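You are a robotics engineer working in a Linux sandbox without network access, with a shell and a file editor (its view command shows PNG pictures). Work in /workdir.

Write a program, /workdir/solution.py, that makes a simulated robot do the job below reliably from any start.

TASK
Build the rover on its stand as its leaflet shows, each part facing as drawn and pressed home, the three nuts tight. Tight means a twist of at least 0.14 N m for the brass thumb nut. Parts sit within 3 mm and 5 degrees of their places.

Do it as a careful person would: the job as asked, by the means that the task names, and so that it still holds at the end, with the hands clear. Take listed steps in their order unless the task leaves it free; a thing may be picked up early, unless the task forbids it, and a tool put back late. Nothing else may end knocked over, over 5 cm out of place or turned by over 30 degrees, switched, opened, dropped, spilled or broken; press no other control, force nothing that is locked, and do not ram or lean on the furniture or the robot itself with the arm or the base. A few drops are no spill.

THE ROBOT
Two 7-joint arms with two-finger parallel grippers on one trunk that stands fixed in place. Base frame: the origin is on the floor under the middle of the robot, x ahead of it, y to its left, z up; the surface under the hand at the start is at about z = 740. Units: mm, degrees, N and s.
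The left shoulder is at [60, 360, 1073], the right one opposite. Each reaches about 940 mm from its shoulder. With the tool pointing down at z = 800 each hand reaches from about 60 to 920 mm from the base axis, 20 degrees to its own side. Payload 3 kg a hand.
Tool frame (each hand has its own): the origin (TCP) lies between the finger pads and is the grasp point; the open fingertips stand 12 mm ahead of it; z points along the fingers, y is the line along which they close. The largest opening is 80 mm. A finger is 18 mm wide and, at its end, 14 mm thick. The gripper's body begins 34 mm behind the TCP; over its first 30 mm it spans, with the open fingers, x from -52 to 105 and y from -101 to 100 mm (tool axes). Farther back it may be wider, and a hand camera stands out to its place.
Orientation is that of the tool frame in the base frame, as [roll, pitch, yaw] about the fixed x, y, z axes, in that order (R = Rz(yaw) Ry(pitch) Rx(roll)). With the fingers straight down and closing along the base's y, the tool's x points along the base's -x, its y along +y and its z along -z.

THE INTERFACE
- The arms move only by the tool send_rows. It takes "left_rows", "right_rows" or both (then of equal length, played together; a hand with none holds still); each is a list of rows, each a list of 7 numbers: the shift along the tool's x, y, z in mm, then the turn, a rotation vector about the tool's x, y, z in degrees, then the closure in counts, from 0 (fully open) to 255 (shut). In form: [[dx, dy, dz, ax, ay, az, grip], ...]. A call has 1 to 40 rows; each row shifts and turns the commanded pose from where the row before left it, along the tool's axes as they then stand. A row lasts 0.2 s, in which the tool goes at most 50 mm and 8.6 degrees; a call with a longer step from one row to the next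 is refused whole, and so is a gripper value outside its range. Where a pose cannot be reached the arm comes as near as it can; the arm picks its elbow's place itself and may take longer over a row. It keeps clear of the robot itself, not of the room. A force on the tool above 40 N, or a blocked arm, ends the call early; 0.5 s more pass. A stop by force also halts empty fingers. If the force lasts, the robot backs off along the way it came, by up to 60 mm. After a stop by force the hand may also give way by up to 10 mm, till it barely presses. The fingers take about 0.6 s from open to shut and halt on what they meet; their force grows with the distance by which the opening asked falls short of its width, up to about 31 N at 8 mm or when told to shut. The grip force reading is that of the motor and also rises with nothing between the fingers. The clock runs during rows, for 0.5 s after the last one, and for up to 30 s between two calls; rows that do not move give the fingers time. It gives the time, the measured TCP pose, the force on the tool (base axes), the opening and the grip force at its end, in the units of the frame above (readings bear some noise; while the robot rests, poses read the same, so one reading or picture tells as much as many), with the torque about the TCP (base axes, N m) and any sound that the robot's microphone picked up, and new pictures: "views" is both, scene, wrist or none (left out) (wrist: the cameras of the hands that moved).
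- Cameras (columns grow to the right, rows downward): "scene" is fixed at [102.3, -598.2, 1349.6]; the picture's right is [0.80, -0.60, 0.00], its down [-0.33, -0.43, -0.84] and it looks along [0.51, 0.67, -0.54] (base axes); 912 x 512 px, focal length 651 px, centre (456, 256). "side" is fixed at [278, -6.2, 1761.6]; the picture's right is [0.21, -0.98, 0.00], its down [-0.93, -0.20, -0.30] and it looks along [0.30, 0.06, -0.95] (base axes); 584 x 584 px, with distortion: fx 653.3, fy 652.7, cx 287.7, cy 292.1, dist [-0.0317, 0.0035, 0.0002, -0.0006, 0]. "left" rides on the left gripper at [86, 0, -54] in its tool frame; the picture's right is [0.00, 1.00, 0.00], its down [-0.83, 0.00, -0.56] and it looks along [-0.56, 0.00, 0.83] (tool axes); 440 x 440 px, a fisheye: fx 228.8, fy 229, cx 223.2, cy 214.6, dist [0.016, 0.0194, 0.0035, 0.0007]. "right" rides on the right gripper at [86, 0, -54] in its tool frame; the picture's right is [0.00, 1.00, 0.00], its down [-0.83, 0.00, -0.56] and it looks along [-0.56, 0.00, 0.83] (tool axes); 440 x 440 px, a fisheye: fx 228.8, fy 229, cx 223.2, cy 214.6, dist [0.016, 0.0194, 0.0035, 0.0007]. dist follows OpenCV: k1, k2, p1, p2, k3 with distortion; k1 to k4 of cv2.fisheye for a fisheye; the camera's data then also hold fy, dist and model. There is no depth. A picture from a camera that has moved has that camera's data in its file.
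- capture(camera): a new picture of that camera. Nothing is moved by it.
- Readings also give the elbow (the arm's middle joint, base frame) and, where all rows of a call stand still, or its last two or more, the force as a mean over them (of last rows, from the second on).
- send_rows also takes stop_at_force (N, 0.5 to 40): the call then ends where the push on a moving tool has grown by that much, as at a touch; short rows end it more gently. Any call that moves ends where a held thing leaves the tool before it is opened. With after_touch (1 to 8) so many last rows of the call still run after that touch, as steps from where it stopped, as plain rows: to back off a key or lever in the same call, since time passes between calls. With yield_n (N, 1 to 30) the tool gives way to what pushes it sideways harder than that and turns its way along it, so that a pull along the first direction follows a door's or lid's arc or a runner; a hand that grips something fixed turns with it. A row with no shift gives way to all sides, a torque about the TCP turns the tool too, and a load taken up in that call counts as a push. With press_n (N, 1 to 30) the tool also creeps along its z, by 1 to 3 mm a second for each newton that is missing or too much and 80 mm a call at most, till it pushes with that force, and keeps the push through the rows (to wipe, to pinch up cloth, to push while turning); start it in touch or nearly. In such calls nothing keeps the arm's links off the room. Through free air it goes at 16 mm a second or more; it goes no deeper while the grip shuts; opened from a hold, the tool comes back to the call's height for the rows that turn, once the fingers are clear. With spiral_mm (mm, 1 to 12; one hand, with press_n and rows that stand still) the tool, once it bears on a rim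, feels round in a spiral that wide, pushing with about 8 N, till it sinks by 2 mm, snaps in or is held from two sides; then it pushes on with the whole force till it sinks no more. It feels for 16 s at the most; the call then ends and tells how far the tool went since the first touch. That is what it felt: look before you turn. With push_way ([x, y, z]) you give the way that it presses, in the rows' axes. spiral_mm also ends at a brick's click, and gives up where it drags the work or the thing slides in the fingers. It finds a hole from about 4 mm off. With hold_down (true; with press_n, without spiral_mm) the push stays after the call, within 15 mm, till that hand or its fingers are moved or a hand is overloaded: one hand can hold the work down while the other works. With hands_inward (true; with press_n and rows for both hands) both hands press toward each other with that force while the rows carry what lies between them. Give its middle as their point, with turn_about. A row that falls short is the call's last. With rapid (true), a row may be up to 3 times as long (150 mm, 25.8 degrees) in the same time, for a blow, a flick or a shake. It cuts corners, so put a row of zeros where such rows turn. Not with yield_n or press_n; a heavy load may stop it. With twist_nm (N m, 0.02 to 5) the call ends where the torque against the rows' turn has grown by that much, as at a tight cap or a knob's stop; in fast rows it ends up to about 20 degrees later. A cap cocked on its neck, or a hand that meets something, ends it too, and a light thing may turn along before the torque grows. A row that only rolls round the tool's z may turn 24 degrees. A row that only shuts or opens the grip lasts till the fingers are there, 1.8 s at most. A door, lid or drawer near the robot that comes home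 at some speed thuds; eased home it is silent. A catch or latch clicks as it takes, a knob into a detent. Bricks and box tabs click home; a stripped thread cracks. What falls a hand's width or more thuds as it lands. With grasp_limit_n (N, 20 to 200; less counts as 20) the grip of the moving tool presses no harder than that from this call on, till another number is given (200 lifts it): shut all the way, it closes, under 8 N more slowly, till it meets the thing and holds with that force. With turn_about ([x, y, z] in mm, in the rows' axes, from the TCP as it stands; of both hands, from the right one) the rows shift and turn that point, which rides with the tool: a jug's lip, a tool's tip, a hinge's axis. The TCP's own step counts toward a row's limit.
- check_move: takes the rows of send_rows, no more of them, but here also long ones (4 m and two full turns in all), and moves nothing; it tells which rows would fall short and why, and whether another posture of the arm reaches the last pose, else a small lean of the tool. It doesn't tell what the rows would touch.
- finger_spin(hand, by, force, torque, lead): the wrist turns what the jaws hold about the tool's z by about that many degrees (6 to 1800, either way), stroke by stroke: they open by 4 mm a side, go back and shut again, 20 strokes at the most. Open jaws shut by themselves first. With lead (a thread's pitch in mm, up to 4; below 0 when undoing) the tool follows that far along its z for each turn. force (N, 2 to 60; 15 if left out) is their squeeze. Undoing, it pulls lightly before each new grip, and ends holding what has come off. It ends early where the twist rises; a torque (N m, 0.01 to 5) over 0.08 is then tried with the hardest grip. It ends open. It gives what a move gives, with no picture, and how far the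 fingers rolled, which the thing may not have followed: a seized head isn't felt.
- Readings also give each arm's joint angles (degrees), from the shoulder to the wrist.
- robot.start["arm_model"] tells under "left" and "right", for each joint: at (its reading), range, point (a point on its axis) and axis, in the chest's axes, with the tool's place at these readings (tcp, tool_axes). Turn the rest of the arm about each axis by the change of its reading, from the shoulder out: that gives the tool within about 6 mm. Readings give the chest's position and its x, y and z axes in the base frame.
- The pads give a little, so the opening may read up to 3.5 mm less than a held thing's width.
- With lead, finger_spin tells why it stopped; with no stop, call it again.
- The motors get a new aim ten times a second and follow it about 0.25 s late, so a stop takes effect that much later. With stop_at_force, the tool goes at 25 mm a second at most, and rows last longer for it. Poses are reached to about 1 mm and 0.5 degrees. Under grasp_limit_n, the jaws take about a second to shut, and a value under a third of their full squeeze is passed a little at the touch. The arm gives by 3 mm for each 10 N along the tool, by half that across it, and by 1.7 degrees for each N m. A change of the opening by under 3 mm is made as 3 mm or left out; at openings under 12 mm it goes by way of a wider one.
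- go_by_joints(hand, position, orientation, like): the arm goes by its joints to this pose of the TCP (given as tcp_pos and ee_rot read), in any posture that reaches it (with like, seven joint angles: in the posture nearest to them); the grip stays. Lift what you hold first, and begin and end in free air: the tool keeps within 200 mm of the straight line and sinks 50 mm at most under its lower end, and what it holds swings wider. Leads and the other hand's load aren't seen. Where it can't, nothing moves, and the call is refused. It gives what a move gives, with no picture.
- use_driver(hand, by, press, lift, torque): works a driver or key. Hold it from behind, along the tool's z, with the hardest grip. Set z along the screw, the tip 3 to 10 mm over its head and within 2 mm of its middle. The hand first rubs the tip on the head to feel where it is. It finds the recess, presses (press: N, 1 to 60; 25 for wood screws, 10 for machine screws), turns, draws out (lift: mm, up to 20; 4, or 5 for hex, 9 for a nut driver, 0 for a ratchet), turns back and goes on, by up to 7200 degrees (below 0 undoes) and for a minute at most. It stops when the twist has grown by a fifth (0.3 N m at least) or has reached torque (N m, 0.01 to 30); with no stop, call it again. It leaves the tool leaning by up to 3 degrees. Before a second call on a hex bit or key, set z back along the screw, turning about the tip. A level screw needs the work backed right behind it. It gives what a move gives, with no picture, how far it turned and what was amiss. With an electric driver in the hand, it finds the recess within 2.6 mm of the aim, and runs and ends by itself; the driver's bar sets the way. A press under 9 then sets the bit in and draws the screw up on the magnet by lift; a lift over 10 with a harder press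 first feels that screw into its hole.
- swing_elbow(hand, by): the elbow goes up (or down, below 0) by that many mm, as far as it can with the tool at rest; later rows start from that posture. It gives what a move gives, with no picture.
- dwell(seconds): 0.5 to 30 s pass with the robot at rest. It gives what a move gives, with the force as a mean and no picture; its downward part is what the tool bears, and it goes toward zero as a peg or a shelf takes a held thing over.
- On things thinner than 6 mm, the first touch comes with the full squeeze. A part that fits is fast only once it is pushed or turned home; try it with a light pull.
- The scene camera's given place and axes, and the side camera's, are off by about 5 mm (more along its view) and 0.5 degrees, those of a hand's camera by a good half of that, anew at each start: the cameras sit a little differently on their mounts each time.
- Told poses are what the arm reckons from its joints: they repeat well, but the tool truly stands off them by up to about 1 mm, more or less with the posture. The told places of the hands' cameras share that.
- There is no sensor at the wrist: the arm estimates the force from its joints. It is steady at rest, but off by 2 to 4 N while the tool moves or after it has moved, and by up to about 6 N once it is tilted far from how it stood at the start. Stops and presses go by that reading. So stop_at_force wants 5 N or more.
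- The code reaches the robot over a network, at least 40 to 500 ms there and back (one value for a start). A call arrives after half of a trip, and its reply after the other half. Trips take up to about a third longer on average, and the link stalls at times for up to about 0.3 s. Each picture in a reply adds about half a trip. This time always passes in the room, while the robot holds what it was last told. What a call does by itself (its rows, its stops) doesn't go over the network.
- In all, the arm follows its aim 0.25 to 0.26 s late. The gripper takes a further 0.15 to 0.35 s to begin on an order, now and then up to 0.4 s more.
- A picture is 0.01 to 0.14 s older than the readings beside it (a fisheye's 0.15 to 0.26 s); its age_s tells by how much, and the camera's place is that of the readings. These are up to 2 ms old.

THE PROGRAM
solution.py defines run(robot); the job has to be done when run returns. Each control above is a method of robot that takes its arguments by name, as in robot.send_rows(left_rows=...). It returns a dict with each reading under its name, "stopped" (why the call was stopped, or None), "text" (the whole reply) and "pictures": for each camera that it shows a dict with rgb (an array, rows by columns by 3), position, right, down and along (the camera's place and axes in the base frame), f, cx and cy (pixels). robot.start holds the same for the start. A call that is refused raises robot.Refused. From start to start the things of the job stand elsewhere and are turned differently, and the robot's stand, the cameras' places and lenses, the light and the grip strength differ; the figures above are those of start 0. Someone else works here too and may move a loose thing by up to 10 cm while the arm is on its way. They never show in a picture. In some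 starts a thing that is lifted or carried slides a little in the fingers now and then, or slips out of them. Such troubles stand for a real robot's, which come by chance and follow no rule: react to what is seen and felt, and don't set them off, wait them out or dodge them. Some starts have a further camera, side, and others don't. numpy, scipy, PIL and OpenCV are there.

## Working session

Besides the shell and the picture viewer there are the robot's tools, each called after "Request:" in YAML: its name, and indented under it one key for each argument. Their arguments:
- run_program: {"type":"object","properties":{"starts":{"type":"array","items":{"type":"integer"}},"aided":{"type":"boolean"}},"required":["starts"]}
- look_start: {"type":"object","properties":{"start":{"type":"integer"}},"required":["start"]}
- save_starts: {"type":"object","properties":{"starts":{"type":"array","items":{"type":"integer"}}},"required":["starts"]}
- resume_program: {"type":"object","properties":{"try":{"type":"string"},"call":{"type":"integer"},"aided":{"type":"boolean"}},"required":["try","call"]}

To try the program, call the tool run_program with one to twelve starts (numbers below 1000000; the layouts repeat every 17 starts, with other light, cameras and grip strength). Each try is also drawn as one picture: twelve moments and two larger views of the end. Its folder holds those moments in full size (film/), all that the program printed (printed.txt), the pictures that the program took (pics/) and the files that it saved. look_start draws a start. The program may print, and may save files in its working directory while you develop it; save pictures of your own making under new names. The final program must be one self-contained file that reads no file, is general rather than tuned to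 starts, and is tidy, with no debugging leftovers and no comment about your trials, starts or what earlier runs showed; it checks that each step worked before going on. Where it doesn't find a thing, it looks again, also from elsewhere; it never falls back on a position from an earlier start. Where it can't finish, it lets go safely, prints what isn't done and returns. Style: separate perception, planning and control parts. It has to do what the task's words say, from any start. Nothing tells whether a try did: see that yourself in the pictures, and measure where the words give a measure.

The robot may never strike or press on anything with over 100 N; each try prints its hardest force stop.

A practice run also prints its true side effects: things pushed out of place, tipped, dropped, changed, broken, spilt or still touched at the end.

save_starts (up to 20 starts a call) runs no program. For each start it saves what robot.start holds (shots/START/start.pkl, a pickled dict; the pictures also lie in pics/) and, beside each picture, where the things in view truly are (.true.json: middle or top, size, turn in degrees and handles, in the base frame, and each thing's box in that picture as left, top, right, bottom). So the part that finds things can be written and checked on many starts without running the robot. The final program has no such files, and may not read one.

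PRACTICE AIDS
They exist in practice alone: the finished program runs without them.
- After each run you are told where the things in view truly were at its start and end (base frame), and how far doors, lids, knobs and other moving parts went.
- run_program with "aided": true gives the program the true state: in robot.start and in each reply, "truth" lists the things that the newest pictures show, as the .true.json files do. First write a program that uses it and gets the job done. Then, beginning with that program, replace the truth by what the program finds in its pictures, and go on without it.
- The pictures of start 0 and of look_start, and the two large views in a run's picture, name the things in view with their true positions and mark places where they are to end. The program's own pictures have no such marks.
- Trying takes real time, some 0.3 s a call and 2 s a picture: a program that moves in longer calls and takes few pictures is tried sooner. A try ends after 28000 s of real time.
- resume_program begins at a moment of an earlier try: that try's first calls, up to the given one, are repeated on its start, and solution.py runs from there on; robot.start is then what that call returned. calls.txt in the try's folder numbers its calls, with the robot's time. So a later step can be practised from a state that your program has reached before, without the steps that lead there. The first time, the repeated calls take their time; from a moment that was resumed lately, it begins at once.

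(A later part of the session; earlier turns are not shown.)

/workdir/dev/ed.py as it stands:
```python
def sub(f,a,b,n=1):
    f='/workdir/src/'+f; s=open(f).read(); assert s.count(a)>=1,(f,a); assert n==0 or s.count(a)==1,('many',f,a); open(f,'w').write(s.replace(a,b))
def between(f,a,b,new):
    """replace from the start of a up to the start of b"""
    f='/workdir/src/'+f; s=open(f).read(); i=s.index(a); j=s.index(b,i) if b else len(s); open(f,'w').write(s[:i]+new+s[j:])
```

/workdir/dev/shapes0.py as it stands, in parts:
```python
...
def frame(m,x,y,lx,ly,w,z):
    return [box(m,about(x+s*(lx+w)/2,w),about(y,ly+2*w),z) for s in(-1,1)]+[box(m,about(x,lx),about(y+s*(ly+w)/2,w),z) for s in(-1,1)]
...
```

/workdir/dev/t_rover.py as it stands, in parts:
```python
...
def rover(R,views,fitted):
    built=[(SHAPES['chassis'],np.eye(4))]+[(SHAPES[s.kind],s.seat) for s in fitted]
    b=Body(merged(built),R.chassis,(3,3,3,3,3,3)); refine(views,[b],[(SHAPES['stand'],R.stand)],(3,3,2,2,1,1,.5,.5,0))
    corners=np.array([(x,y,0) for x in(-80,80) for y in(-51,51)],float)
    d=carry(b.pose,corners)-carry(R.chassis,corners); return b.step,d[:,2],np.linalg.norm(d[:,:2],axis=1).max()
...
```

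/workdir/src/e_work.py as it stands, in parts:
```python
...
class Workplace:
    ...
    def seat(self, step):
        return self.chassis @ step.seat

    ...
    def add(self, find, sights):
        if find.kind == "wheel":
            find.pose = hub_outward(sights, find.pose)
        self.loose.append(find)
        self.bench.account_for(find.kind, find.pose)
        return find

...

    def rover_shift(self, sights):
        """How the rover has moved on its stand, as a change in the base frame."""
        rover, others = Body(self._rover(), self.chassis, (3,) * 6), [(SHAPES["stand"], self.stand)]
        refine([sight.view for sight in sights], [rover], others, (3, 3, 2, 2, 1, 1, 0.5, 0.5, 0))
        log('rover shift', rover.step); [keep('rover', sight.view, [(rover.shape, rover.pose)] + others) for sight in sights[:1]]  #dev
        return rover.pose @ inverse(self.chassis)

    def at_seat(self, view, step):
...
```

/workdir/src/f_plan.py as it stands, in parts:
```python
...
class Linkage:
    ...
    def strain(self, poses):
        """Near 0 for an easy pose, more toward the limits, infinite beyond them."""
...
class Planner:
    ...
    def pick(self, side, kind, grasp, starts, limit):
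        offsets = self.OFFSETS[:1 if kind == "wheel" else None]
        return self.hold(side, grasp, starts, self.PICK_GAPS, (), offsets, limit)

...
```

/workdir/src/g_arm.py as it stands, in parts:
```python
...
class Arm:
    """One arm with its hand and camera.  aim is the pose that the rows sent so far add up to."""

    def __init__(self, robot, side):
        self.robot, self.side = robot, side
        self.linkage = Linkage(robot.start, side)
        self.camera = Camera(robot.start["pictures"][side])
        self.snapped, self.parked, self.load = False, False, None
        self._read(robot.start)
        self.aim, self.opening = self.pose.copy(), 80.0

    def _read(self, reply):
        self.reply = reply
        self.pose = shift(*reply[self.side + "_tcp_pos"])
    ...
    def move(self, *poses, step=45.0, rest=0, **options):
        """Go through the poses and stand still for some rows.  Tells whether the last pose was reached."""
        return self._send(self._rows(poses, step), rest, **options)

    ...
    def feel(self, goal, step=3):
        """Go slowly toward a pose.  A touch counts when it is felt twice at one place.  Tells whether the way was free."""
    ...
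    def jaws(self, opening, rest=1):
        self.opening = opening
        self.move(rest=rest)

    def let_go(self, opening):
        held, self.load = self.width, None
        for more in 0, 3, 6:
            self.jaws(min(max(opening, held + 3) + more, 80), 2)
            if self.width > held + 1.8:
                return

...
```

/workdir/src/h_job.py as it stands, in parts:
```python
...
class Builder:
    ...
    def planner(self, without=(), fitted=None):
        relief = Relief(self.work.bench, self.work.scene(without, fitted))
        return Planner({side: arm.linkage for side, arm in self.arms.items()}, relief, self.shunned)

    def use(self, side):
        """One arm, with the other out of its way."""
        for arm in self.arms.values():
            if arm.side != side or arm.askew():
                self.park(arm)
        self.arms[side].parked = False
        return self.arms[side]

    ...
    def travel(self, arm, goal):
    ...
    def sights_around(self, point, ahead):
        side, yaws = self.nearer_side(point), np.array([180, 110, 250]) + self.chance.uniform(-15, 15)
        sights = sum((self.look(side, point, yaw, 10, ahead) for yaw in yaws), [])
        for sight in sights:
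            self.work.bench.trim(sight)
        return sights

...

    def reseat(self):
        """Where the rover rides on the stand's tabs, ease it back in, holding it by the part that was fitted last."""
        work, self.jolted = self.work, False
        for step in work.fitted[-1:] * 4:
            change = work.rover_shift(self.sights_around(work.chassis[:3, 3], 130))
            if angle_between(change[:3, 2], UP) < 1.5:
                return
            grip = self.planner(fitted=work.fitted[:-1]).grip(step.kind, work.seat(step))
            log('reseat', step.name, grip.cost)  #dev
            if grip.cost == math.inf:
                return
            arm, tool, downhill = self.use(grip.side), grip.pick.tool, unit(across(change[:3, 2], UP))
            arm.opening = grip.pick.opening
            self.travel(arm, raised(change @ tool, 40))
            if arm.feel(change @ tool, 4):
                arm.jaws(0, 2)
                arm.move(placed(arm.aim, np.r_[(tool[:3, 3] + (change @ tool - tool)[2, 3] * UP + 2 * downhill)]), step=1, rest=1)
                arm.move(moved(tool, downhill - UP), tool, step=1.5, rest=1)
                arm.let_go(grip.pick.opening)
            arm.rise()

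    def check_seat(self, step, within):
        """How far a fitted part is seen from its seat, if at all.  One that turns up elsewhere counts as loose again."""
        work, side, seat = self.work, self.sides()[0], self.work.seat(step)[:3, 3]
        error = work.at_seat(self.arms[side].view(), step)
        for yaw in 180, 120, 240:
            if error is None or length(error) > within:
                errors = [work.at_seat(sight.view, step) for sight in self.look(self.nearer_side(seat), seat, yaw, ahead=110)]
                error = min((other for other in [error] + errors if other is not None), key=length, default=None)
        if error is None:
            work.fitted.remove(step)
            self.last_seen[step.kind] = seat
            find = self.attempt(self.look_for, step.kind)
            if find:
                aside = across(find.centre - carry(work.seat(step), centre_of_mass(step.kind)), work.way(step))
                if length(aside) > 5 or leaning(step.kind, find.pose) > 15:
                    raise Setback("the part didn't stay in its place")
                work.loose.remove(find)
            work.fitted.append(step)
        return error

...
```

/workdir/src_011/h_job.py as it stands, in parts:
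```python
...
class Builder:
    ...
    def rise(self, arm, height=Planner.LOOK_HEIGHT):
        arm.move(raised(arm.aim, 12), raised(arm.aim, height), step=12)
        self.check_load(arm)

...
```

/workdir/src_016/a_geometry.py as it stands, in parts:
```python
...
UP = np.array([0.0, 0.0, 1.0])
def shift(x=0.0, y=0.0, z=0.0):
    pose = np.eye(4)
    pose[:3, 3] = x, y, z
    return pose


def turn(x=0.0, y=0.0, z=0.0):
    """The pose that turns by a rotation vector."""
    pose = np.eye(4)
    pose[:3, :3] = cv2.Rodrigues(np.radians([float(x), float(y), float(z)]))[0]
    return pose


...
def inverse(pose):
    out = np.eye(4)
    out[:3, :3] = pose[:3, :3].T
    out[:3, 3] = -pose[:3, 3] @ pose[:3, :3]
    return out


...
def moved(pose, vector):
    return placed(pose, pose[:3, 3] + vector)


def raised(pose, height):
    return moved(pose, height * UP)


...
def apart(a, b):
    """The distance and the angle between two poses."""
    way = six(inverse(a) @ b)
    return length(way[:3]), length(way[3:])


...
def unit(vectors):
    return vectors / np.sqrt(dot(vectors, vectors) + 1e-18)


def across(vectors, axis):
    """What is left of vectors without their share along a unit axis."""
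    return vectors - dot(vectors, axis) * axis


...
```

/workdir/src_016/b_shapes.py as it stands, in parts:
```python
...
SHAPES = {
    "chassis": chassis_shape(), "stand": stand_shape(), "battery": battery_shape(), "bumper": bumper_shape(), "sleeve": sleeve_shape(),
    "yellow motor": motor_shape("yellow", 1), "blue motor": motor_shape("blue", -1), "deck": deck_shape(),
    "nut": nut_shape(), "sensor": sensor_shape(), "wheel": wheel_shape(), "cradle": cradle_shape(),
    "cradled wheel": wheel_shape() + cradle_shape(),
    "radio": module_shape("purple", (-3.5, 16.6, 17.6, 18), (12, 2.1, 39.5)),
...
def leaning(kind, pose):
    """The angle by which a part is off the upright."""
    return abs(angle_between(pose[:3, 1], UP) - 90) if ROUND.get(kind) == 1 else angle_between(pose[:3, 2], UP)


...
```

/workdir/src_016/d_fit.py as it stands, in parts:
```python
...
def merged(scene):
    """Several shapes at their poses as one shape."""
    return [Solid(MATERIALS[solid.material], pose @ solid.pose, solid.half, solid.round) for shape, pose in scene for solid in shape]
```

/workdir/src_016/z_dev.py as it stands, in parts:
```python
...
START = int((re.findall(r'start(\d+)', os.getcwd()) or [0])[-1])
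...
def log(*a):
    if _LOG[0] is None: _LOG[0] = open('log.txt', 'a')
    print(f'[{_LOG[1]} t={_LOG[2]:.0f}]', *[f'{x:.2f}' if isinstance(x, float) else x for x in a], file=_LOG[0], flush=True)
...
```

```bash
cd /workdir; cat > /tmp/e.py <<'E'
exec(open('/workdir/dev/ed.py').read())
sub('e_work.py','''    def rover_shift(self, sights):
        """How the rover has moved on its stand, as a change in the base frame."""
''','''    def rover_pose(self, sights):
        """The chassis's pose afresh, in case the rover has been lifted on its stand."""
''')
sub('e_work.py','        return rover.pose @ inverse(self.chassis)\n','        return rover.pose\n')
between('h_job.py','    def reseat(self):','    def check_seat(','''    def reseat(self):
        """Where the rover rides on the stand's tabs, ease it back in, holding it by the part that was fitted last."""
        work, self.jolted = self.work, False
        for step in work.fitted[-1:] * 4:
            pose = work.rover_pose(self.sights_around(work.chassis[:3, 3], 130))
            if leaning("chassis", pose) < 1.5:
                return
            grip = self.planner(fitted=work.fitted[:-1]).grip(step.kind, work.seat(step))
            log('reseat', step.name, grip.cost)  #dev
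            if grip.cost == math.inf:
                return
            arm, home, downhill = self.use(grip.side), grip.pick.tool, unit(across(pose[:3, 2], UP))
            tool, arm.opening = pose @ inverse(work.chassis) @ home, grip.pick.opening
            self.travel(arm, raised(tool, 40))
            if arm.feel(tool, 4):
                arm.jaws(0, 2)
                slide = across(work.chassis[:3, 3] - pose[:3, 3], UP) + 1.5 * downhill
                arm.move(moved(tool, slide), moved(home, downhill - UP), home, step=1, rest=1)
                arm.let_go(grip.pick.opening)
            arm.rise()

''')
E
python3 /tmp/e.py; cat > dev/x_tilt.py <<'E'
_rng = np.random.default_rng(START)
_done = set()
_insert = Builder.insert
def _tilting_insert(self, arm, step, place):
    _insert(self, arm, step, place)
    if step.name in _done or START % 4: return
    _done.add(step.name)
    if step.name in (('rear battery', 'blue motor', 'radio module', 'left wheel') if START % 8 else ('bumper', 'yellow motor', 'sensor', 'right wheel')):
        work = self.work; grip = self.planner(fitted=work.fitted[:-1]).grip(step.kind, work.seat(step))
        if grip.cost == math.inf: return
        arm, tool = self.use(grip.side), grip.pick.tool
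        arm.opening = grip.pick.opening; self.travel(arm, raised(tool, 40)); arm.feel(tool, 4); arm.jaws(0, 2)
        s = np.sign(step.seat[1, 3]) or _rng.choice([-1, 1]); C = work.chassis
        def at(angle, out):
            if step.kind in ('bumper', 'sensor'): M = shift(80 - out, 0, -3) @ turn(y=angle * 0.62) @ shift(-80, 0, 3)
            else: M = shift(0, s * (out - 51), -3) @ turn(x=s * angle) @ shift(0, s * 51, 3)
            return C @ M @ inverse(C) @ tool
        out = _rng.uniform(2, 4)
        arm.move(at(5.5, 0), at(5.5, out), at(3.6, out), step=1.5, rest=2); arm.let_go(grip.pick.opening); arm.rise()
        log('TILTED', step.name, out); print('tilted', step.name); self.jolted = True
Builder.insert = _tilting_insert
E
python3 dev/build.py final; python3 dev/names.py
```

```text
2305 lines
unused globals ['LIKENESS', 'material', 'run']
unused methods []
unknown attrs ['Refused', 'align_vectors', 'as_matrix', 'as_rotvec', 'at', 'capture', 'default_rng', 'finger_spin', 'from_euler', 'from_matrix', 'go_by_joints', 'integers', 'lru_cache', 'send_rows', 'suppress', 'uniform', 'vertices']
long lines 2
```

```bash
cd /workdir; awk 'length>132{print FILENAME": "FNR": "length}' solution.py | wc -l; awk 'length>136{print FNR": "$0}' solution.py; grep -n "LIKENESS" solution.py; cat src/a_geometry.py | head -30; cat src/c_render.py | head -5; cat dev/build.py
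```

```text
6
1198:         return merged([(SHAPES["chassis"], np.eye(4))] + [(SHAPES[step.kind], step.seat) for step in self.fitted if step is not without])
1270:         over = (stretch - 686) / 14, (340 - stretch) / 40, (28 - bend) / 12, (twist - 40) / 25, (abs(roll + 50) - 120) / 25, (inward - 45) / 6
1624:             faults = sum(strain == math.inf and apart(start, pose)[0] > 5 for pose, strain in zip(poses, linkage.strain(np.array(poses))))
1791:                 self._read(self.robot.go_by_joints(hand=self.side, position=position, orientation=orientation, like=[0, -20, 0, 140, 0, 60, 0]))
778:LIKENESS = dict(brass="yellow", plate="white", tab="white", finger="white", steel="white", hole="black")
779:CLASS_OF = np.array([[LIKENESS.get(material, material) == name for name in CLASSES] for material in MATERIALS], np.float32)
import contextlib
import functools
import itertools
import math

import cv2
import numpy as np
from scipy.ndimage import maximum_filter1d, minimum_filter1d
from scipy.spatial import ConvexHull
from scipy.spatial.transform import Rotation

# ----------------------------------------------------------------------------
# Geometry.  A pose is a 4 x 4 matrix; lengths are in mm, angles in degrees.
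# ----------------------------------------------------------------------------

UP = np.array([0.0, 0.0, 1.0])


def shift(x=0.0, y=0.0, z=0.0):
    pose = np.eye(4)
    pose[:3, 3] = x, y, z
    return pose


def turn(x=0.0, y=0.0, z=0.0):
    """The pose that turns by a rotation vector."""
    pose = np.eye(4)
    pose[:3, :3] = cv2.Rodrigues(np.radians([float(x), float(y), float(z)]))[0]
    return pose

# ----------------------------------------------------------------------------
# Perception: pictures, drawing of shapes, fitting of drawn shapes to pictures
# ----------------------------------------------------------------------------


"""python3 dev/build.py final | dev [extra.py]"""
import sys,glob,re
mode=sys.argv[1]
parts=[open(f).read().strip('\n') for f in sorted(glob.glob('/workdir/src/[a-i]_*.py'))]
text='\n\n\n'.join(parts)+'\n'
if mode=='final':
    text=''.join(l for l in text.splitlines(True) if not l.rstrip().endswith('#dev'))
else:
    text+='\n\n'+open('/workdir/src/z_dev.py').read()
    for f in sys.argv[2:]: text+='\n\n'+open(f).read()
open('/workdir/solution.py','w').write(text)
compile(text,'solution.py','exec'); print(len(text.splitlines()),'lines')
```

```bash
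cd /workdir; cat > /tmp/e.py <<'E'
exec(open('/workdir/dev/ed.py').read())
sub('e_work.py','''        return merged([(SHAPES["chassis"], np.eye(4))] + [(SHAPES[step.kind], step.seat) for step in self.fitted if step is not without])
''','''        parts = [(SHAPES[step.kind], step.seat) for step in self.fitted if step is not without]
        return merged([(SHAPES["chassis"], np.eye(4))] + parts)
''')
sub('f_plan.py','''        over = (stretch - 686) / 14, (340 - stretch) / 40, (28 - bend) / 12, (twist - 40) / 25, (abs(roll + 50) - 120) / 25, (inward - 45) / 6
''','''        over = ((stretch - 686) / 14, (340 - stretch) / 40, (28 - bend) / 12, (twist - 40) / 25,
                (abs(roll + 50) - 120) / 25, (inward - 45) / 6)
''')
sub('f_plan.py','''            faults = sum(strain == math.inf and apart(start, pose)[0] > 5 for pose, strain in zip(poses, linkage.strain(np.array(poses))))
''','''            strains = linkage.strain(np.array(poses))
            faults = sum(strain == math.inf and apart(start, pose)[0] > 5 for pose, strain in zip(poses, strains))
''')
sub('g_arm.py','''                self._read(self.robot.go_by_joints(hand=self.side, position=position, orientation=orientation, like=[0, -20, 0, 140, 0, 60, 0]))
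''','''                self._read(self.robot.go_by_joints(hand=self.side, position=position, orientation=orientation, like=self.PLAIN))
''')
sub('g_arm.py','''add up to."""

    def __init__''','''add up to."""

    PLAIN = [0, -20, 0, 140, 0, 60, 0]

    def __init__''')
E
python3 /tmp/e.py; python3 dev/build.py dev dev/x_tilt.py; cat /tmp/rand1.txt | tail -n +18; cp -r src src_017
```

```text
2390 lines
22 [780. -20.] ok ~ ~ 53s
23 [680. -70.] ok blue motor@[ 201. -280.] 17/11 rough ~ 7s
24 [730. -20.] ok ~ ~ 8s
25 [730.  30.] ok  12s
26 [780. -20.] ok ~ ~ 24s
27 [680. -70.] ok  7s
28 [ 730. -120.] ok  7s
```

Request:
run_program:
  starts: [167,168,169,170,171,172,173,174,176,179,182,189]

```text
start 167: the program ran to its end; ended at 1639 s after 1102 calls; force stops 0; side effects: none; picture: runs/017_start167/film.png
truly, at the start (base frame, mm): controller deck middle [725.0, 207.0, 750.0], turned 160.0 degrees; spacer sleeve middle [539.0, 26.0, 754.0], turned -2.0 degrees; spacer sleeve middle [590.0, -328.0, 754.0], turned 111.0 degrees; spacer sleeve middle [468.0, -196.0, 754.0], turned 44.0 degrees; yellow gear motor middle [508.0, -40.0, 751.0], turned 179.0 degrees; rover wheel middle [606.0, 95.0, 771.0], turned 0.0 degrees; battery middle [562.0, 176.0, 747.0], turned -67.0 degrees; blue gear motor middle [561.0, -164.0, 751.0], turned 169.0 degrees; rover wheel middle [606.0, -235.0, 771.0], turned -180.0 degrees; battery middle [500.0, 213.0, 747.0], turned -73.0 degrees; brass thumb nut middle [508.0, -254.0, 748.0], turned 169.0 degrees; brass thumb nut middle [796.0, -240.0, 748.0], turned -69.0 degrees; brass thumb nut middle [633.0, -190.0, 748.0], turned -133.0 degrees; driver module middle [684.0, 52.0, 750.0], turned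 -30.0 degrees; radio module middle [702.0, -324.0, 760.0], turned -53.0 degrees; range sensor middle [753.0, -245.0, 754.0], turned 93.0 degrees
truly, at the end (base frame, mm): controller deck middle [696.0, -69.0, 808.0], turned -90.0 degrees; spacer sleeve middle [738.0, -69.0, 784.0], turned -21.0 degrees; spacer sleeve middle [656.0, -29.0, 784.0], turned 162.0 degrees; spacer sleeve middle [656.0, -110.0, 784.0], turned -59.0 degrees; yellow gear motor middle [724.0, -31.0, 781.0], turned -90.0 degrees; rover wheel middle [744.0, -6.0, 781.0], turned -180.0 degrees; battery middle [640.0, -70.0, 779.0], turned -89.0 degrees; blue gear motor middle [724.0, -107.0, 781.0], turned -89.0 degrees; rover wheel middle [745.0, -132.0, 781.0], turned -180.0 degrees; battery middle [672.0, -70.0, 779.0], turned -90.0 degrees; brass thumb nut middle [656.0, -29.0, 809.0], turned -169.0 degrees; brass thumb nut middle [656.0, -111.0, 809.0], turned -49.0 degrees; brass thumb nut middle [738.0, -69.0, 809.0], turned 175.0 degrees; driver module middle [708.0, -36.0, 812.0], turned -89.0 degrees; radio module middle [708.0, -102.0, 821.0], turned -89.0 degrees; range sensor middle [651.0, -69.0, 816.0], turned -90.0 degrees
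setback [165] yellow motor the part slipped out of the fingers
setback [374] rear nut the part sits badly in the fingers
setback [679] right nut the part slipped out of the fingers

start 168: the program ran to its end; ended at 2136 s after 1282 calls; force stops 0; side effects: none; picture: runs/017_start168/film.png
truly, at the start (base frame, mm): controller deck middle [728.0, 73.0, 750.0], turned 3.0 degrees; spacer sleeve middle [585.0, -165.0, 754.0], turned 140.0 degrees; spacer sleeve middle [723.0, 167.0, 754.0], turned -151.0 degrees; spacer sleeve middle [482.0, -146.0, 754.0], turned -47.0 degrees; yellow gear motor middle [482.0, 244.0, 751.0], turned 69.0 degrees; rover wheel middle [606.0, 95.0, 771.0], turned 0.0 degrees; battery middle [620.0, 242.0, 747.0], turned -124.0 degrees; blue gear motor middle [708.0, -307.0, 751.0], turned 45.0 degrees; rover wheel middle [606.0, -235.0, 771.0], turned -180.0 degrees; battery middle [545.0, 177.0, 747.0], turned -130.0 degrees; brass thumb nut middle [788.0, -200.0, 748.0], turned 97.0 degrees; brass thumb nut middle [556.0, -344.0, 748.0], turned -106.0 degrees; brass thumb nut middle [533.0, -239.0, 748.0], turned 69.0 degrees; driver module middle [476.0, -89.0, 750.0], turned 64.0 degrees; radio module middle [530.0, -178.0, 760.0], turned -124.0 degrees; range sensor middle [578.0, -288.0, 754.0], turned -156.0 degrees
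truly, at the end (base frame, mm): controller deck middle [696.0, -69.0, 808.0], turned -90.0 degrees; spacer sleeve middle [738.0, -69.0, 784.0], turned 126.0 degrees; spacer sleeve middle [656.0, -29.0, 784.0], turned 163.0 degrees; spacer sleeve middle [657.0, -111.0, 784.0], turned -150.0 degrees; yellow gear motor middle [724.0, -32.0, 781.0], turned -90.0 degrees; rover wheel middle [744.0, -6.0, 781.0], turned -180.0 degrees; battery middle [640.0, -70.0, 779.0], turned -90.0 degrees; blue gear motor middle [725.0, -108.0, 781.0], turned -90.0 degrees; rover wheel middle [745.0, -132.0, 781.0], turned -180.0 degrees; battery middle [672.0, -70.0, 779.0], turned -89.0 degrees; brass thumb nut middle [738.0, -69.0, 809.0], turned 179.0 degrees; brass thumb nut middle [656.0, -29.0, 809.0], turned -55.0 degrees; brass thumb nut middle [657.0, -111.0, 809.0], turned 139.0 degrees; driver module middle [708.0, -36.0, 812.0], turned -90.0 degrees; radio module middle [708.0, -103.0, 821.0], turned -89.0 degrees; range sensor middle [651.0, -70.0, 816.0], turned -90.0 degrees
setback [99] front battery the part isn't between the fingers
setback [103] front battery the part isn't where it was
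setback [158] rear battery the part slipped out of the fingers
tilted bumper
tilted yellow motor
tilted sensor
setback [1068] radio module the part doesn't go in
setback [1209] right wheel the part has moved
tilted right wheel

start 169: the program ran to its end; ended at 1536 s after 1062 calls; force stops 0; side effects: none; picture: runs/017_start169/film.png
truly, at the start (base frame, mm): controller deck middle [745.0, 257.0, 750.0], turned -91.0 degrees; spacer sleeve middle [448.0, -89.0, 754.0], turned -75.0 degrees; spacer sleeve middle [667.0, -119.0, 754.0], turned 112.0 degrees; spacer sleeve middle [600.0, -62.0, 754.0], turned 107.0 degrees; yellow gear motor middle [687.0, 356.0, 751.0], turned -101.0 degrees; rover wheel middle [606.0, 195.0, 771.0], turned 0.0 degrees; battery middle [578.0, 320.0, 747.0], turned -85.0 degrees; blue gear motor middle [735.0, -175.0, 751.0], turned -51.0 degrees; rover wheel middle [606.0, -135.0, 771.0], turned -180.0 degrees; battery middle [517.0, 319.0, 747.0], turned -82.0 degrees; brass thumb nut middle [591.0, 140.0, 748.0], turned 161.0 degrees; brass thumb nut middle [734.0, -103.0, 748.0], turned 87.0 degrees; brass thumb nut middle [642.0, -201.0, 748.0], turned 174.0 degrees; driver module middle [522.0, -18.0, 750.0], turned 39.0 degrees; radio module middle [535.0, -227.0, 760.0], turned 166.0 degrees; range sensor middle [857.0, -186.0, 754.0], turned -70.0 degrees
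truly, at the end (base frame, mm): controller deck middle [696.0, 31.0, 808.0], turned -90.0 degrees; spacer sleeve middle [656.0, -11.0, 784.0], turned -50.0 degrees; spacer sleeve middle [738.0, 30.0, 784.0], turned 144.0 degrees; yellow gear motor middle [724.0, 69.0, 781.0], turned -89.0 degrees; rover wheel middle [744.0, 94.0, 781.0], turned -180.0 degrees; battery middle [640.0, 30.0, 779.0], turned -90.0 degrees; blue gear motor middle [725.0, -7.0, 781.0], turned -90.0 degrees; rover wheel middle [745.0, -32.0, 781.0], turned 1.0 degrees; battery middle [672.0, 30.0, 779.0], turned -89.0 degrees; brass thumb nut middle [657.0, -11.0, 809.0], turned -173.0 degrees; brass thumb nut middle [656.0, 71.0, 809.0], turned 105.0 degrees; brass thumb nut middle [738.0, 31.0, 809.0], turned 154.0 degrees; driver module middle [708.0, 64.0, 812.0], turned -89.0 degrees; radio module middle [708.0, -2.0, 821.0], turned -90.0 degrees; range sensor middle [651.0, 30.0, 816.0], turned -89.0 degrees; bumper middle [609.0, 29.0, 779.0], turned -89.0 degrees
setback [876] driver module the part slipped out of the fingers

start 170: the program ran to its end; ended at 1468 s after 992 calls; force stops 0; side effects: none; picture: runs/017_start170/film.png
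truly, at the start (base frame, mm): controller deck middle [739.0, 272.0, 750.0], turned -91.0 degrees; spacer sleeve middle [620.0, -192.0, 754.0], turned -126.0 degrees; spacer sleeve middle [525.0, 17.0, 754.0], turned -173.0 degrees; spacer sleeve middle [548.0, 172.0, 754.0], turned 18.0 degrees; yellow gear motor middle [613.0, 308.0, 751.0], turned 98.0 degrees; rover wheel middle [606.0, 195.0, 771.0], turned 0.0 degrees; battery middle [539.0, 302.0, 747.0], turned -74.0 degrees; blue gear motor middle [493.0, -108.0, 751.0], turned -42.0 degrees; rover wheel middle [606.0, -135.0, 771.0], turned -180.0 degrees; battery middle [475.0, 159.0, 747.0], turned -117.0 degrees; brass thumb nut middle [751.0, -111.0, 748.0], turned -59.0 degrees; brass thumb nut middle [491.0, -251.0, 748.0], turned 114.0 degrees; brass thumb nut middle [685.0, -128.0, 748.0], turned -168.0 degrees; driver module middle [757.0, -258.0, 750.0], turned -96.0 degrees; radio module middle [574.0, -77.0, 760.0], turned 115.0 degrees; range sensor middle [518.0, 91.0, 754.0], turned -136.0 degrees
truly, at the end (base frame, mm): controller deck middle [697.0, 31.0, 808.0], turned -89.0 degrees; spacer sleeve middle [656.0, 72.0, 784.0], turned -111.0 degrees; spacer sleeve middle [739.0, 31.0, 784.0], turned -160.0 degrees; spacer sleeve middle [656.0, -11.0, 784.0], turned 42.0 degrees; yellow gear motor middle [724.0, 69.0, 781.0], turned -89.0 degrees; rover wheel middle [743.0, 94.0, 781.0], turned -179.0 degrees; battery middle [672.0, 30.0, 779.0], turned -89.0 degrees; blue gear motor middle [725.0, -7.0, 781.0], turned -89.0 degrees; rover wheel middle [745.0, -32.0, 781.0], turned -179.0 degrees; battery middle [640.0, 30.0, 779.0], turned -90.0 degrees; brass thumb nut middle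 [656.0, 71.0, 809.0], turned 47.0 degrees; brass thumb nut middle [657.0, -11.0, 809.0], turned 168.0 degrees; brass thumb nut middle [738.0, 31.0, 809.0], turned -138.0 degrees; driver module middle [708.0, 64.0, 812.0], turned -89.0 degrees; radio module middle [709.0, -2.0, 821.0], turned -90.0 degrees; range sensor middle [651.0, 31.0, 816.0], turned -90.0 degrees

start 171: the program ran to its end; ended at 1465 s after 943 calls; force stops 0; side effects: none; picture: runs/017_start171/film.png
truly, at the start (base frame, mm): controller deck middle [761.0, 223.0, 750.0], turned -100.0 degrees; spacer sleeve middle [503.0, -288.0, 754.0], turned 176.0 degrees; spacer sleeve middle [550.0, -5.0, 754.0], turned 4.0 degrees; spacer sleeve middle [673.0, -216.0, 754.0], turned 2.0 degrees; yellow gear motor middle [693.0, 110.0, 751.0], turned 1.0 degrees; rover wheel middle [606.0, 145.0, 771.0], turned 0.0 degrees; battery middle [657.0, 275.0, 747.0], turned -79.0 degrees; blue gear motor middle [644.0, -261.0, 751.0], turned 89.0 degrees; rover wheel middle [606.0, -185.0, 771.0], turned -180.0 degrees; battery middle [478.0, 233.0, 747.0], turned -76.0 degrees; brass thumb nut middle [511.0, -236.0, 748.0], turned -13.0 degrees; brass thumb nut middle [468.0, 70.0, 748.0], turned 155.0 degrees; brass thumb nut middle [665.0, -131.0, 748.0], turned 97.0 degrees; driver module middle [737.0, -193.0, 750.0], turned 143.0 degrees; radio module middle [497.0, -63.0, 760.0], turned 65.0 degrees; range sensor middle [840.0, -276.0, 754.0], turned 108.0 degrees
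truly, at the end (base frame, mm): controller deck middle [696.0, -20.0, 808.0], turned -90.0 degrees; spacer sleeve middle [656.0, -61.0, 784.0], turned 91.0 degrees; spacer sleeve middle [738.0, -20.0, 784.0], turned 0.0 degrees; spacer sleeve middle [656.0, 21.0, 784.0], turned 70.0 degrees; yellow gear motor middle [724.0, 19.0, 781.0], turned -89.0 degrees; rover wheel middle [743.0, 44.0, 781.0], turned -180.0 degrees; battery middle [640.0, -20.0, 779.0], turned -90.0 degrees; blue gear motor middle [724.0, -57.0, 781.0], turned -90.0 degrees; rover wheel middle [744.0, -82.0, 781.0], turned -180.0 degrees; battery middle [672.0, -20.0, 779.0], turned -90.0 degrees; brass thumb nut middle [656.0, -61.0, 809.0], turned 51.0 degrees; brass thumb nut middle [738.0, -19.0, 809.0], turned 165.0 degrees; brass thumb nut middle [656.0, 21.0, 809.0], turned 93.0 degrees; driver module middle [708.0, 13.0, 812.0], turned -90.0 degrees; radio module middle [708.0, -53.0, 821.0], turned -90.0 degrees; range sensor middle [650.0, -20.0, 816.0], turned -90.0 degrees
setback [158] yellow motor the part isn't where it was

start 172: the program ran to its end; ended at 2289 s after 1420 calls; force stops 0; side effects: none; picture: runs/017_start172/film.png
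truly, at the start (base frame, mm): controller deck middle [844.0, 175.0, 750.0], turned 173.0 degrees; spacer sleeve middle [799.0, 83.0, 754.0], turned 176.0 degrees; spacer sleeve middle [641.0, -123.0, 754.0], turned -46.0 degrees; spacer sleeve middle [805.0, -231.0, 754.0], turned -3.0 degrees; yellow gear motor middle [606.0, 165.0, 751.0], turned -86.0 degrees; rover wheel middle [706.0, 145.0, 771.0], turned 0.0 degrees; battery middle [678.0, 252.0, 747.0], turned -101.0 degrees; blue gear motor middle [784.0, -125.0, 751.0], turned 72.0 degrees; rover wheel middle [706.0, -185.0, 771.0], turned -180.0 degrees; battery middle [583.0, 258.0, 747.0], turned -110.0 degrees; brass thumb nut middle [605.0, -235.0, 748.0], turned -30.0 degrees; brass thumb nut middle [615.0, 24.0, 748.0], turned 51.0 degrees; brass thumb nut middle [691.0, 79.0, 748.0], turned -8.0 degrees; driver module middle [870.0, -121.0, 750.0], turned 104.0 degrees; radio module middle [704.0, -132.0, 760.0], turned -136.0 degrees; range sensor middle [829.0, -299.0, 754.0], turned -139.0 degrees
truly, at the end (base frame, mm): controller deck middle [796.0, -19.0, 808.0], turned -90.0 degrees; spacer sleeve middle [756.0, 21.0, 784.0], turned 154.0 degrees; spacer sleeve middle [839.0, -19.0, 784.0], turned 63.0 degrees; spacer sleeve middle [757.0, -60.0, 784.0], turned 63.0 degrees; yellow gear motor middle [824.0, 19.0, 781.0], turned -89.0 degrees; rover wheel middle [843.0, 44.0, 781.0], turned -179.0 degrees; battery middle [772.0, -20.0, 780.0], turned -90.0 degrees; blue gear motor middle [825.0, -57.0, 781.0], turned -90.0 degrees; rover wheel middle [845.0, -82.0, 781.0], turned 0.0 degrees; battery middle [740.0, -20.0, 779.0], turned -90.0 degrees; brass thumb nut middle [838.0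, -19.0, 809.0], turned -171.0 degrees; brass thumb nut middle [756.0, 21.0, 809.0], turned 8.0 degrees; brass thumb nut middle [757.0, -61.0, 809.0], turned -10.0 degrees; driver module middle [808.0, 14.0, 812.0], turned -89.0 degrees; radio module middle [808.0, -52.0, 822.0], turned -89.0 degrees; range sensor middle [751.0, -20.0, 816.0], turned -90.0 degrees
setback [89] front battery the part isn't where it was
tilted rear battery
tilted blue motor
tilted radio module
tilted left wheel

start 173: the program ran to its end; ended at 1555 s after 987 calls; force stops 0; side effects: none; picture: runs/017_start173/film.png
truly, at the start (base frame, mm): controller deck middle [766.0, 197.0, 750.0], turned 109.0 degrees; spacer sleeve middle [539.0, -133.0, 754.0], turned -3.0 degrees; spacer sleeve middle [594.0, -91.0, 754.0], turned -38.0 degrees; spacer sleeve middle [723.0, -154.0, 754.0], turned 165.0 degrees; yellow gear motor middle [637.0, 233.0, 751.0], turned -78.0 degrees; rover wheel middle [656.0, 95.0, 771.0], turned 0.0 degrees; battery middle [664.0, 155.0, 747.0], turned -73.0 degrees; blue gear motor middle [575.0, -13.0, 751.0], turned -152.0 degrees; rover wheel middle [656.0, -235.0, 771.0], turned -180.0 degrees; battery middle [551.0, 195.0, 747.0], turned -97.0 degrees; brass thumb nut middle [556.0, 78.0, 748.0], turned 156.0 degrees; brass thumb nut middle [524.0, -193.0, 748.0], turned -92.0 degrees; brass thumb nut middle [678.0, -331.0, 748.0], turned -107.0 degrees; driver module middle [768.0, -203.0, 750.0], turned 128.0 degrees; radio module middle [799.0, -326.0, 760.0], turned 70.0 degrees; range sensor middle [769.0, 76.0, 754.0], turned -89.0 degrees
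truly, at the end (base frame, mm): controller deck middle [746.0, -70.0, 808.0], turned -90.0 degrees; spacer sleeve middle [706.0, -29.0, 784.0], turned -32.0 degrees; spacer sleeve middle [788.0, -70.0, 784.0], turned -108.0 degrees; spacer sleeve middle [707.0, -111.0, 784.0], turned 163.0 degrees; yellow gear motor middle [774.0, -31.0, 781.0], turned -90.0 degrees; rover wheel middle [794.0, -6.0, 781.0], turned -180.0 degrees; battery middle [690.0, -70.0, 779.0], turned -90.0 degrees; blue gear motor middle [775.0, -107.0, 781.0], turned -89.0 degrees; rover wheel middle [795.0, -132.0, 781.0], turned 180.0 degrees; battery middle [722.0, -70.0, 779.0], turned -90.0 degrees; brass thumb nut middle [788.0, -69.0, 809.0], turned -131.0 degrees; brass thumb nut middle [707.0, -111.0, 809.0], turned -26.0 degrees; brass thumb nut middle [706.0, -29.0, 809.0], turned -85.0 degrees; driver module middle [758.0, -37.0, 812.0], turned -91.0 degrees; radio module middle [758.0, -103.0, 821.0], turned -89.0 degrees; range sensor middle [701.0, -70.0, 816.0], turned -90.0 degrees

start 174: the program ran to its end; ended at 1222 s after 888 calls; force stops 0; side effects: none; picture: runs/017_start174/film.png
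truly, at the start (base frame, mm): controller deck middle [746.0, 104.0, 750.0], turned -93.0 degrees; spacer sleeve middle [559.0, -194.0, 754.0], turned 42.0 degrees; spacer sleeve middle [758.0, 4.0, 754.0], turned -19.0 degrees; spacer sleeve middle [600.0, -226.0, 754.0], turned 104.0 degrees; yellow gear motor middle [621.0, 145.0, 751.0], turned -86.0 degrees; rover wheel middle [606.0, 45.0, 771.0], turned 0.0 degrees; battery middle [534.0, 177.0, 747.0], turned -106.0 degrees; blue gear motor middle [764.0, -274.0, 751.0], turned -132.0 degrees; rover wheel middle [606.0, -285.0, 771.0], turned -180.0 degrees; battery middle [472.0, 27.0, 747.0], turned -118.0 degrees; brass thumb nut middle [661.0, -231.0, 748.0], turned -120.0 degrees; brass thumb nut middle [563.0, -367.0, 748.0], turned 174.0 degrees; brass thumb nut middle [540.0, -68.0, 748.0], turned 34.0 degrees; driver module middle [771.0, -377.0, 750.0], turned -169.0 degrees; radio module middle [493.0, -311.0, 760.0], turned -162.0 degrees; range sensor middle [536.0, -232.0, 754.0], turned 11.0 degrees
truly, at the end (base frame, mm): controller deck middle [696.0, -119.0, 808.0], turned -90.0 degrees; spacer sleeve middle [739.0, -119.0, 784.0], turned 30.0 degrees; spacer sleeve middle [656.0, -160.0, 784.0], turned 35.0 degrees; spacer sleeve middle [656.0, -78.0, 784.0], turned 139.0 degrees; yellow gear motor middle [724.0, -81.0, 781.0], turned -90.0 degrees; rover wheel middle [744.0, -56.0, 781.0], turned 1.0 degrees; battery middle [672.0, -119.0, 780.0], turned -89.0 degrees; blue gear motor middle [725.0, -157.0, 781.0], turned -90.0 degrees; rover wheel middle [745.0, -182.0, 781.0], turned 1.0 degrees; battery middle [640.0, -120.0, 779.0], turned -90.0 degrees; brass thumb nut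 middle [657.0, -161.0, 809.0], turned -121.0 degrees; brass thumb nut middle [656.0, -79.0, 809.0], turned -132.0 degrees; brass thumb nut middle [738.0, -119.0, 809.0], turned 47.0 degrees; driver module middle [708.0, -86.0, 812.0], turned -90.0 degrees; radio module middle [708.0, -152.0, 821.0], turned -89.0 degrees; range sensor middle [651.0, -119.0, 816.0], turned -90.0 degrees

start 176: the program ran to its end; ended at 1999 s after 1290 calls; force stops 0; side effects: none; picture: runs/017_start176/film.png
truly, at the start (base frame, mm): controller deck middle [741.0, 200.0, 750.0], turned -140.0 degrees; spacer sleeve middle [537.0, -214.0, 754.0], turned 58.0 degrees; spacer sleeve middle [800.0, 18.0, 754.0], turned -117.0 degrees; spacer sleeve middle [609.0, -167.0, 754.0], turned 175.0 degrees; yellow gear motor middle [598.0, 245.0, 751.0], turned 167.0 degrees; rover wheel middle [606.0, 95.0, 771.0], turned 0.0 degrees; battery middle [525.0, 78.0, 747.0], turned -114.0 degrees; blue gear motor middle [486.0, -283.0, 751.0], turned -24.0 degrees; rover wheel middle [606.0, -235.0, 771.0], turned -180.0 degrees; battery middle [542.0, 232.0, 747.0], turned -116.0 degrees; brass thumb nut middle [463.0, 7.0, 748.0], turned -112.0 degrees; brass thumb nut middle [725.0, -261.0, 748.0], turned 8.0 degrees; brass thumb nut middle [903.0, -361.0, 748.0], turned -57.0 degrees; driver module middle [693.0, -198.0, 750.0], turned 85.0 degrees; radio module middle [715.0, -360.0, 760.0], turned -152.0 degrees; range sensor middle [683.0, 57.0, 754.0], turned 128.0 degrees
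truly, at the end (base frame, mm): controller deck middle [696.0, -69.0, 808.0], turned -90.0 degrees; spacer sleeve middle [656.0, -28.0, 784.0], turned 124.0 degrees; spacer sleeve middle [656.0, -110.0, 784.0], turned 150.0 degrees; spacer sleeve middle [738.0, -69.0, 784.0], turned 180.0 degrees; yellow gear motor middle [724.0, -31.0, 781.0], turned -89.0 degrees; rover wheel middle [743.0, -6.0, 781.0], turned -180.0 degrees; battery middle [640.0, -69.0, 779.0], turned -90.0 degrees; blue gear motor middle [724.0, -107.0, 781.0], turned -90.0 degrees; rover wheel middle [744.0, -132.0, 781.0], turned 1.0 degrees; battery middle [672.0, -69.0, 779.0], turned -90.0 degrees; brass thumb nut middle [738.0, -69.0, 809.0], turned -20.0 degrees; brass thumb nut middle [656.0, -28.0, 809.0], turned 152.0 degrees; brass thumb nut middle [656.0, -110.0, 809.0], turned -1.0 degrees; driver module middle [708.0, -36.0, 812.0], turned -90.0 degrees; radio module middle [708.0, -102.0, 821.0], turned -90.0 degrees; range sensor middle [651.0, -69.0, 816.0], turned -90.0 degrees
tilted bumper
tilted yellow motor
setback [391] deck the part isn't where it was
setback [446] rear nut the part slipped out of the fingers
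setback [505] rear nut the part slipped out of the fingers
setback [531] rear nut the part slipped out of the fingers
tilted sensor
tilted right wheel

start 179: the program ran to its end; ended at 6127 s after 3060 calls; force stops 0; side effects: none; picture: runs/017_start179/film.png
truly, at the start (base frame, mm): controller deck middle [825.0, 314.0, 750.0], turned 91.0 degrees; spacer sleeve middle [653.0, -211.0, 754.0], turned 83.0 degrees; spacer sleeve middle [736.0, 334.0, 754.0], turned -98.0 degrees; spacer sleeve middle [599.0, -74.0, 754.0], turned -107.0 degrees; yellow gear motor middle [828.0, 180.0, 751.0], turned 12.0 degrees; rover wheel middle [706.0, 195.0, 771.0], turned 0.0 degrees; battery middle [634.0, 281.0, 747.0], turned -103.0 degrees; blue gear motor middle [566.0, 134.0, 751.0], turned 161.0 degrees; rover wheel middle [706.0, -135.0, 771.0], turned -180.0 degrees; battery middle [585.0, 249.0, 747.0], turned -85.0 degrees; brass thumb nut middle [739.0, 126.0, 748.0], turned -150.0 degrees; brass thumb nut middle [630.0, -149.0, 748.0], turned 150.0 degrees; brass thumb nut middle [607.0, 25.0, 748.0], turned -137.0 degrees; driver module middle [879.0, 192.0, 750.0], turned -162.0 degrees; radio module middle [644.0, -79.0, 760.0], turned -45.0 degrees; range sensor middle [712.0, -63.0, 754.0], turned -113.0 degrees
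truly, at the end (base frame, mm): controller deck middle [797.0, 37.0, 813.0], turned -99.0 degrees; spacer sleeve middle [756.0, -11.0, 784.0], turned 157.0 degrees; spacer sleeve middle [838.0, 31.0, 784.0], turned 115.0 degrees; spacer sleeve middle [755.0, 71.0, 784.0], turned -156.0 degrees; yellow gear motor middle [824.0, 69.0, 781.0], turned -90.0 degrees; rover wheel middle [706.0, 195.0, 771.0], turned 0.0 degrees; battery middle [772.0, 30.0, 779.0], turned -90.0 degrees; blue gear motor middle [824.0, -7.0, 781.0], turned -90.0 degrees; rover wheel middle [706.0, -135.0, 771.0], turned -180.0 degrees; battery middle [740.0, 30.0, 779.0], turned -90.0 degrees; brass thumb nut middle [838.0, 31.0, 810.0], turned 56.0 degrees; brass thumb nut middle [611.0, 31.0, 748.0], turned 34.0 degrees; brass thumb nut middle [624.0, 166.0, 748.0], turned 135.0 degrees; driver module middle [879.0, 192.0, 750.0], turned -162.0 degrees; radio module middle [644.0, -79.0, 760.0], turned -45.0 degrees; range sensor middle [712.0, -63.0, 754.0], turned -113.0 degrees
setback [64] front battery the part slipped out of the fingers
setback [117] rear battery the fingers didn't close on the part
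setback [172] rear battery something is in the way of the hand
setback [183] rear battery the fingers didn't close on the part
setback [205] rear battery the fingers didn't close on the part
setback [227] rear battery something is in the way of the hand
setback [249] rear battery the fingers didn't close on the part
setback [271] rear battery something is in the way of the hand
setback [293] rear battery the fingers didn't close on the part
setback [320] rear battery the fingers didn't close on the part
setback [669] deck the part slipped out of the fingers
setback [706] deck something is in the way of the hand
setback [710] deck the part has moved
setback [750] deck the part isn't seen in its place
setback [828] rear nut the part isn't where it was
setback [856] rear nut the part slipped out of the fingers
setback [1300] left nut the part doesn't go in
setback [1447] left nut the part doesn't go in
setback [1595] left nut the part doesn't go in
setback [1821] left nut the part doesn't go in
setback [1963] left nut the part doesn't go in
setback [2112] left nut the part doesn't go in
setback [2255] left nut the part doesn't go in
setback [2258]  the part slipped out of the fingers
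setback [2358] left nut the part has moved
setback [2432] left nut the part slipped out of the fingers
setback [2498] left nut the part doesn't go in
setback [2603] left nut the part slipped out of the fingers
setback [2733] left nut the part doesn't go in
setback [2881] left nut the part doesn't go in
setback [3035] left nut the part doesn't go in
Not done: left nut, right nut, sensor, driver module, radio module, left wheel, right wheel (the part doesn't go in).

start 182: the program ran to its end; ended at 1938 s after 1106 calls; force stops 0; side effects: none; picture: runs/017_start182/film.png
truly, at the start (base frame, mm): controller deck middle [829.0, 130.0, 750.0], turned -81.0 degrees; spacer sleeve middle [562.0, -247.0, 754.0], turned 166.0 degrees; spacer sleeve middle [749.0, -164.0, 754.0], turned -21.0 degrees; spacer sleeve middle [583.0, -11.0, 754.0], turned -109.0 degrees; yellow gear motor middle [629.0, -98.0, 751.0], turned -176.0 degrees; rover wheel middle [706.0, 95.0, 771.0], turned 0.0 degrees; battery middle [572.0, 102.0, 747.0], turned -57.0 degrees; blue gear motor middle [793.0, -348.0, 751.0], turned -164.0 degrees; rover wheel middle [706.0, -235.0, 771.0], turned -180.0 degrees; battery middle [682.0, 235.0, 747.0], turned -106.0 degrees; brass thumb nut middle [612.0, -275.0, 748.0], turned 110.0 degrees; brass thumb nut middle [628.0, 103.0, 748.0], turned 83.0 degrees; brass thumb nut middle [890.0, -276.0, 748.0], turned 136.0 degrees; driver module middle [766.0, -276.0, 750.0], turned -128.0 degrees; radio module middle [798.0, -192.0, 760.0], turned -111.0 degrees; range sensor middle [851.0, -180.0, 754.0], turned -81.0 degrees
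truly, at the end (base frame, mm): controller deck middle [796.0, -69.0, 808.0], turned -90.0 degrees; spacer sleeve middle [756.0, -28.0, 784.0], turned -140.0 degrees; spacer sleeve middle [756.0, -110.0, 784.0], turned -33.0 degrees; spacer sleeve middle [838.0, -69.0, 784.0], turned 8.0 degrees; yellow gear motor middle [824.0, -31.0, 781.0], turned -90.0 degrees; rover wheel middle [844.0, -6.0, 781.0], turned -180.0 degrees; battery middle [740.0, -70.0, 779.0], turned -90.0 degrees; blue gear motor middle [825.0, -107.0, 781.0], turned -90.0 degrees; rover wheel middle [845.0, -132.0, 781.0], turned 1.0 degrees; battery middle [772.0, -69.0, 779.0], turned -90.0 degrees; brass thumb nut middle [838.0, -69.0, 809.0], turned 52.0 degrees; brass thumb nut middle [756.0, -28.0, 809.0], turned 140.0 degrees; brass thumb nut middle [757.0, -110.0, 809.0], turned -163.0 degrees; driver module middle [808.0, -36.0, 812.0], turned -90.0 degrees; radio module middle [808.0, -102.0, 821.0], turned -90.0 degrees; range sensor middle [751.0, -69.0, 816.0], turned -90.0 degrees
setback [129] rear battery the part isn't where it was
setback [1060] right wheel the part has moved

start 189: the program ran to its end; ended at 1968 s after 1231 calls; force stops 0; side effects: none; picture: runs/017_start189/film.png
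truly, at the start (base frame, mm): controller deck middle [844.0, 175.0, 750.0], turned 173.0 degrees; spacer sleeve middle [799.0, 83.0, 754.0], turned 175.0 degrees; spacer sleeve middle [641.0, -123.0, 754.0], turned -46.0 degrees; spacer sleeve middle [805.0, -231.0, 754.0], turned -3.0 degrees; yellow gear motor middle [607.0, 165.0, 751.0], turned -86.0 degrees; rover wheel middle [706.0, 145.0, 771.0], turned 0.0 degrees; battery middle [678.0, 252.0, 747.0], turned -101.0 degrees; blue gear motor middle [784.0, -126.0, 751.0], turned 72.0 degrees; rover wheel middle [706.0, -185.0, 771.0], turned -180.0 degrees; battery middle [583.0, 258.0, 747.0], turned -110.0 degrees; brass thumb nut middle [605.0, -235.0, 748.0], turned -30.0 degrees; brass thumb nut middle [615.0, 24.0, 748.0], turned 51.0 degrees; brass thumb nut middle [691.0, 79.0, 748.0], turned -8.0 degrees; driver module middle [870.0, -122.0, 750.0], turned 104.0 degrees; radio module middle [704.0, -132.0, 760.0], turned -137.0 degrees; range sensor middle [829.0, -300.0, 754.0], turned -139.0 degrees
truly, at the end (base frame, mm): controller deck middle [796.0, -19.0, 808.0], turned -89.0 degrees; spacer sleeve middle [756.0, 21.0, 784.0], turned 154.0 degrees; spacer sleeve middle [838.0, -19.0, 784.0], turned 61.0 degrees; spacer sleeve middle [756.0, -60.0, 784.0], turned 61.0 degrees; yellow gear motor middle [824.0, 19.0, 781.0], turned -90.0 degrees; rover wheel middle [844.0, 44.0, 781.0], turned -180.0 degrees; battery middle [740.0, -20.0, 780.0], turned -89.0 degrees; blue gear motor middle [825.0, -57.0, 781.0], turned -90.0 degrees; rover wheel middle [845.0, -82.0, 781.0], turned 0.0 degrees; battery middle [772.0, -20.0, 779.0], turned -90.0 degrees; brass thumb nut middle [838.0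, -19.0, 809.0], turned -172.0 degrees; brass thumb nut middle [756.0, 21.0, 809.0], turned 8.0 degrees; brass thumb nut middle [757.0, -61.0, 809.0], turned -8.0 degrees; driver module middle [808.0, 14.0, 812.0], turned -89.0 degrees; radio module middle [808.0, -52.0, 821.0], turned -88.0 degrees; range sensor middle [751.0, -20.0, 816.0], turned -90.0 degrees
```

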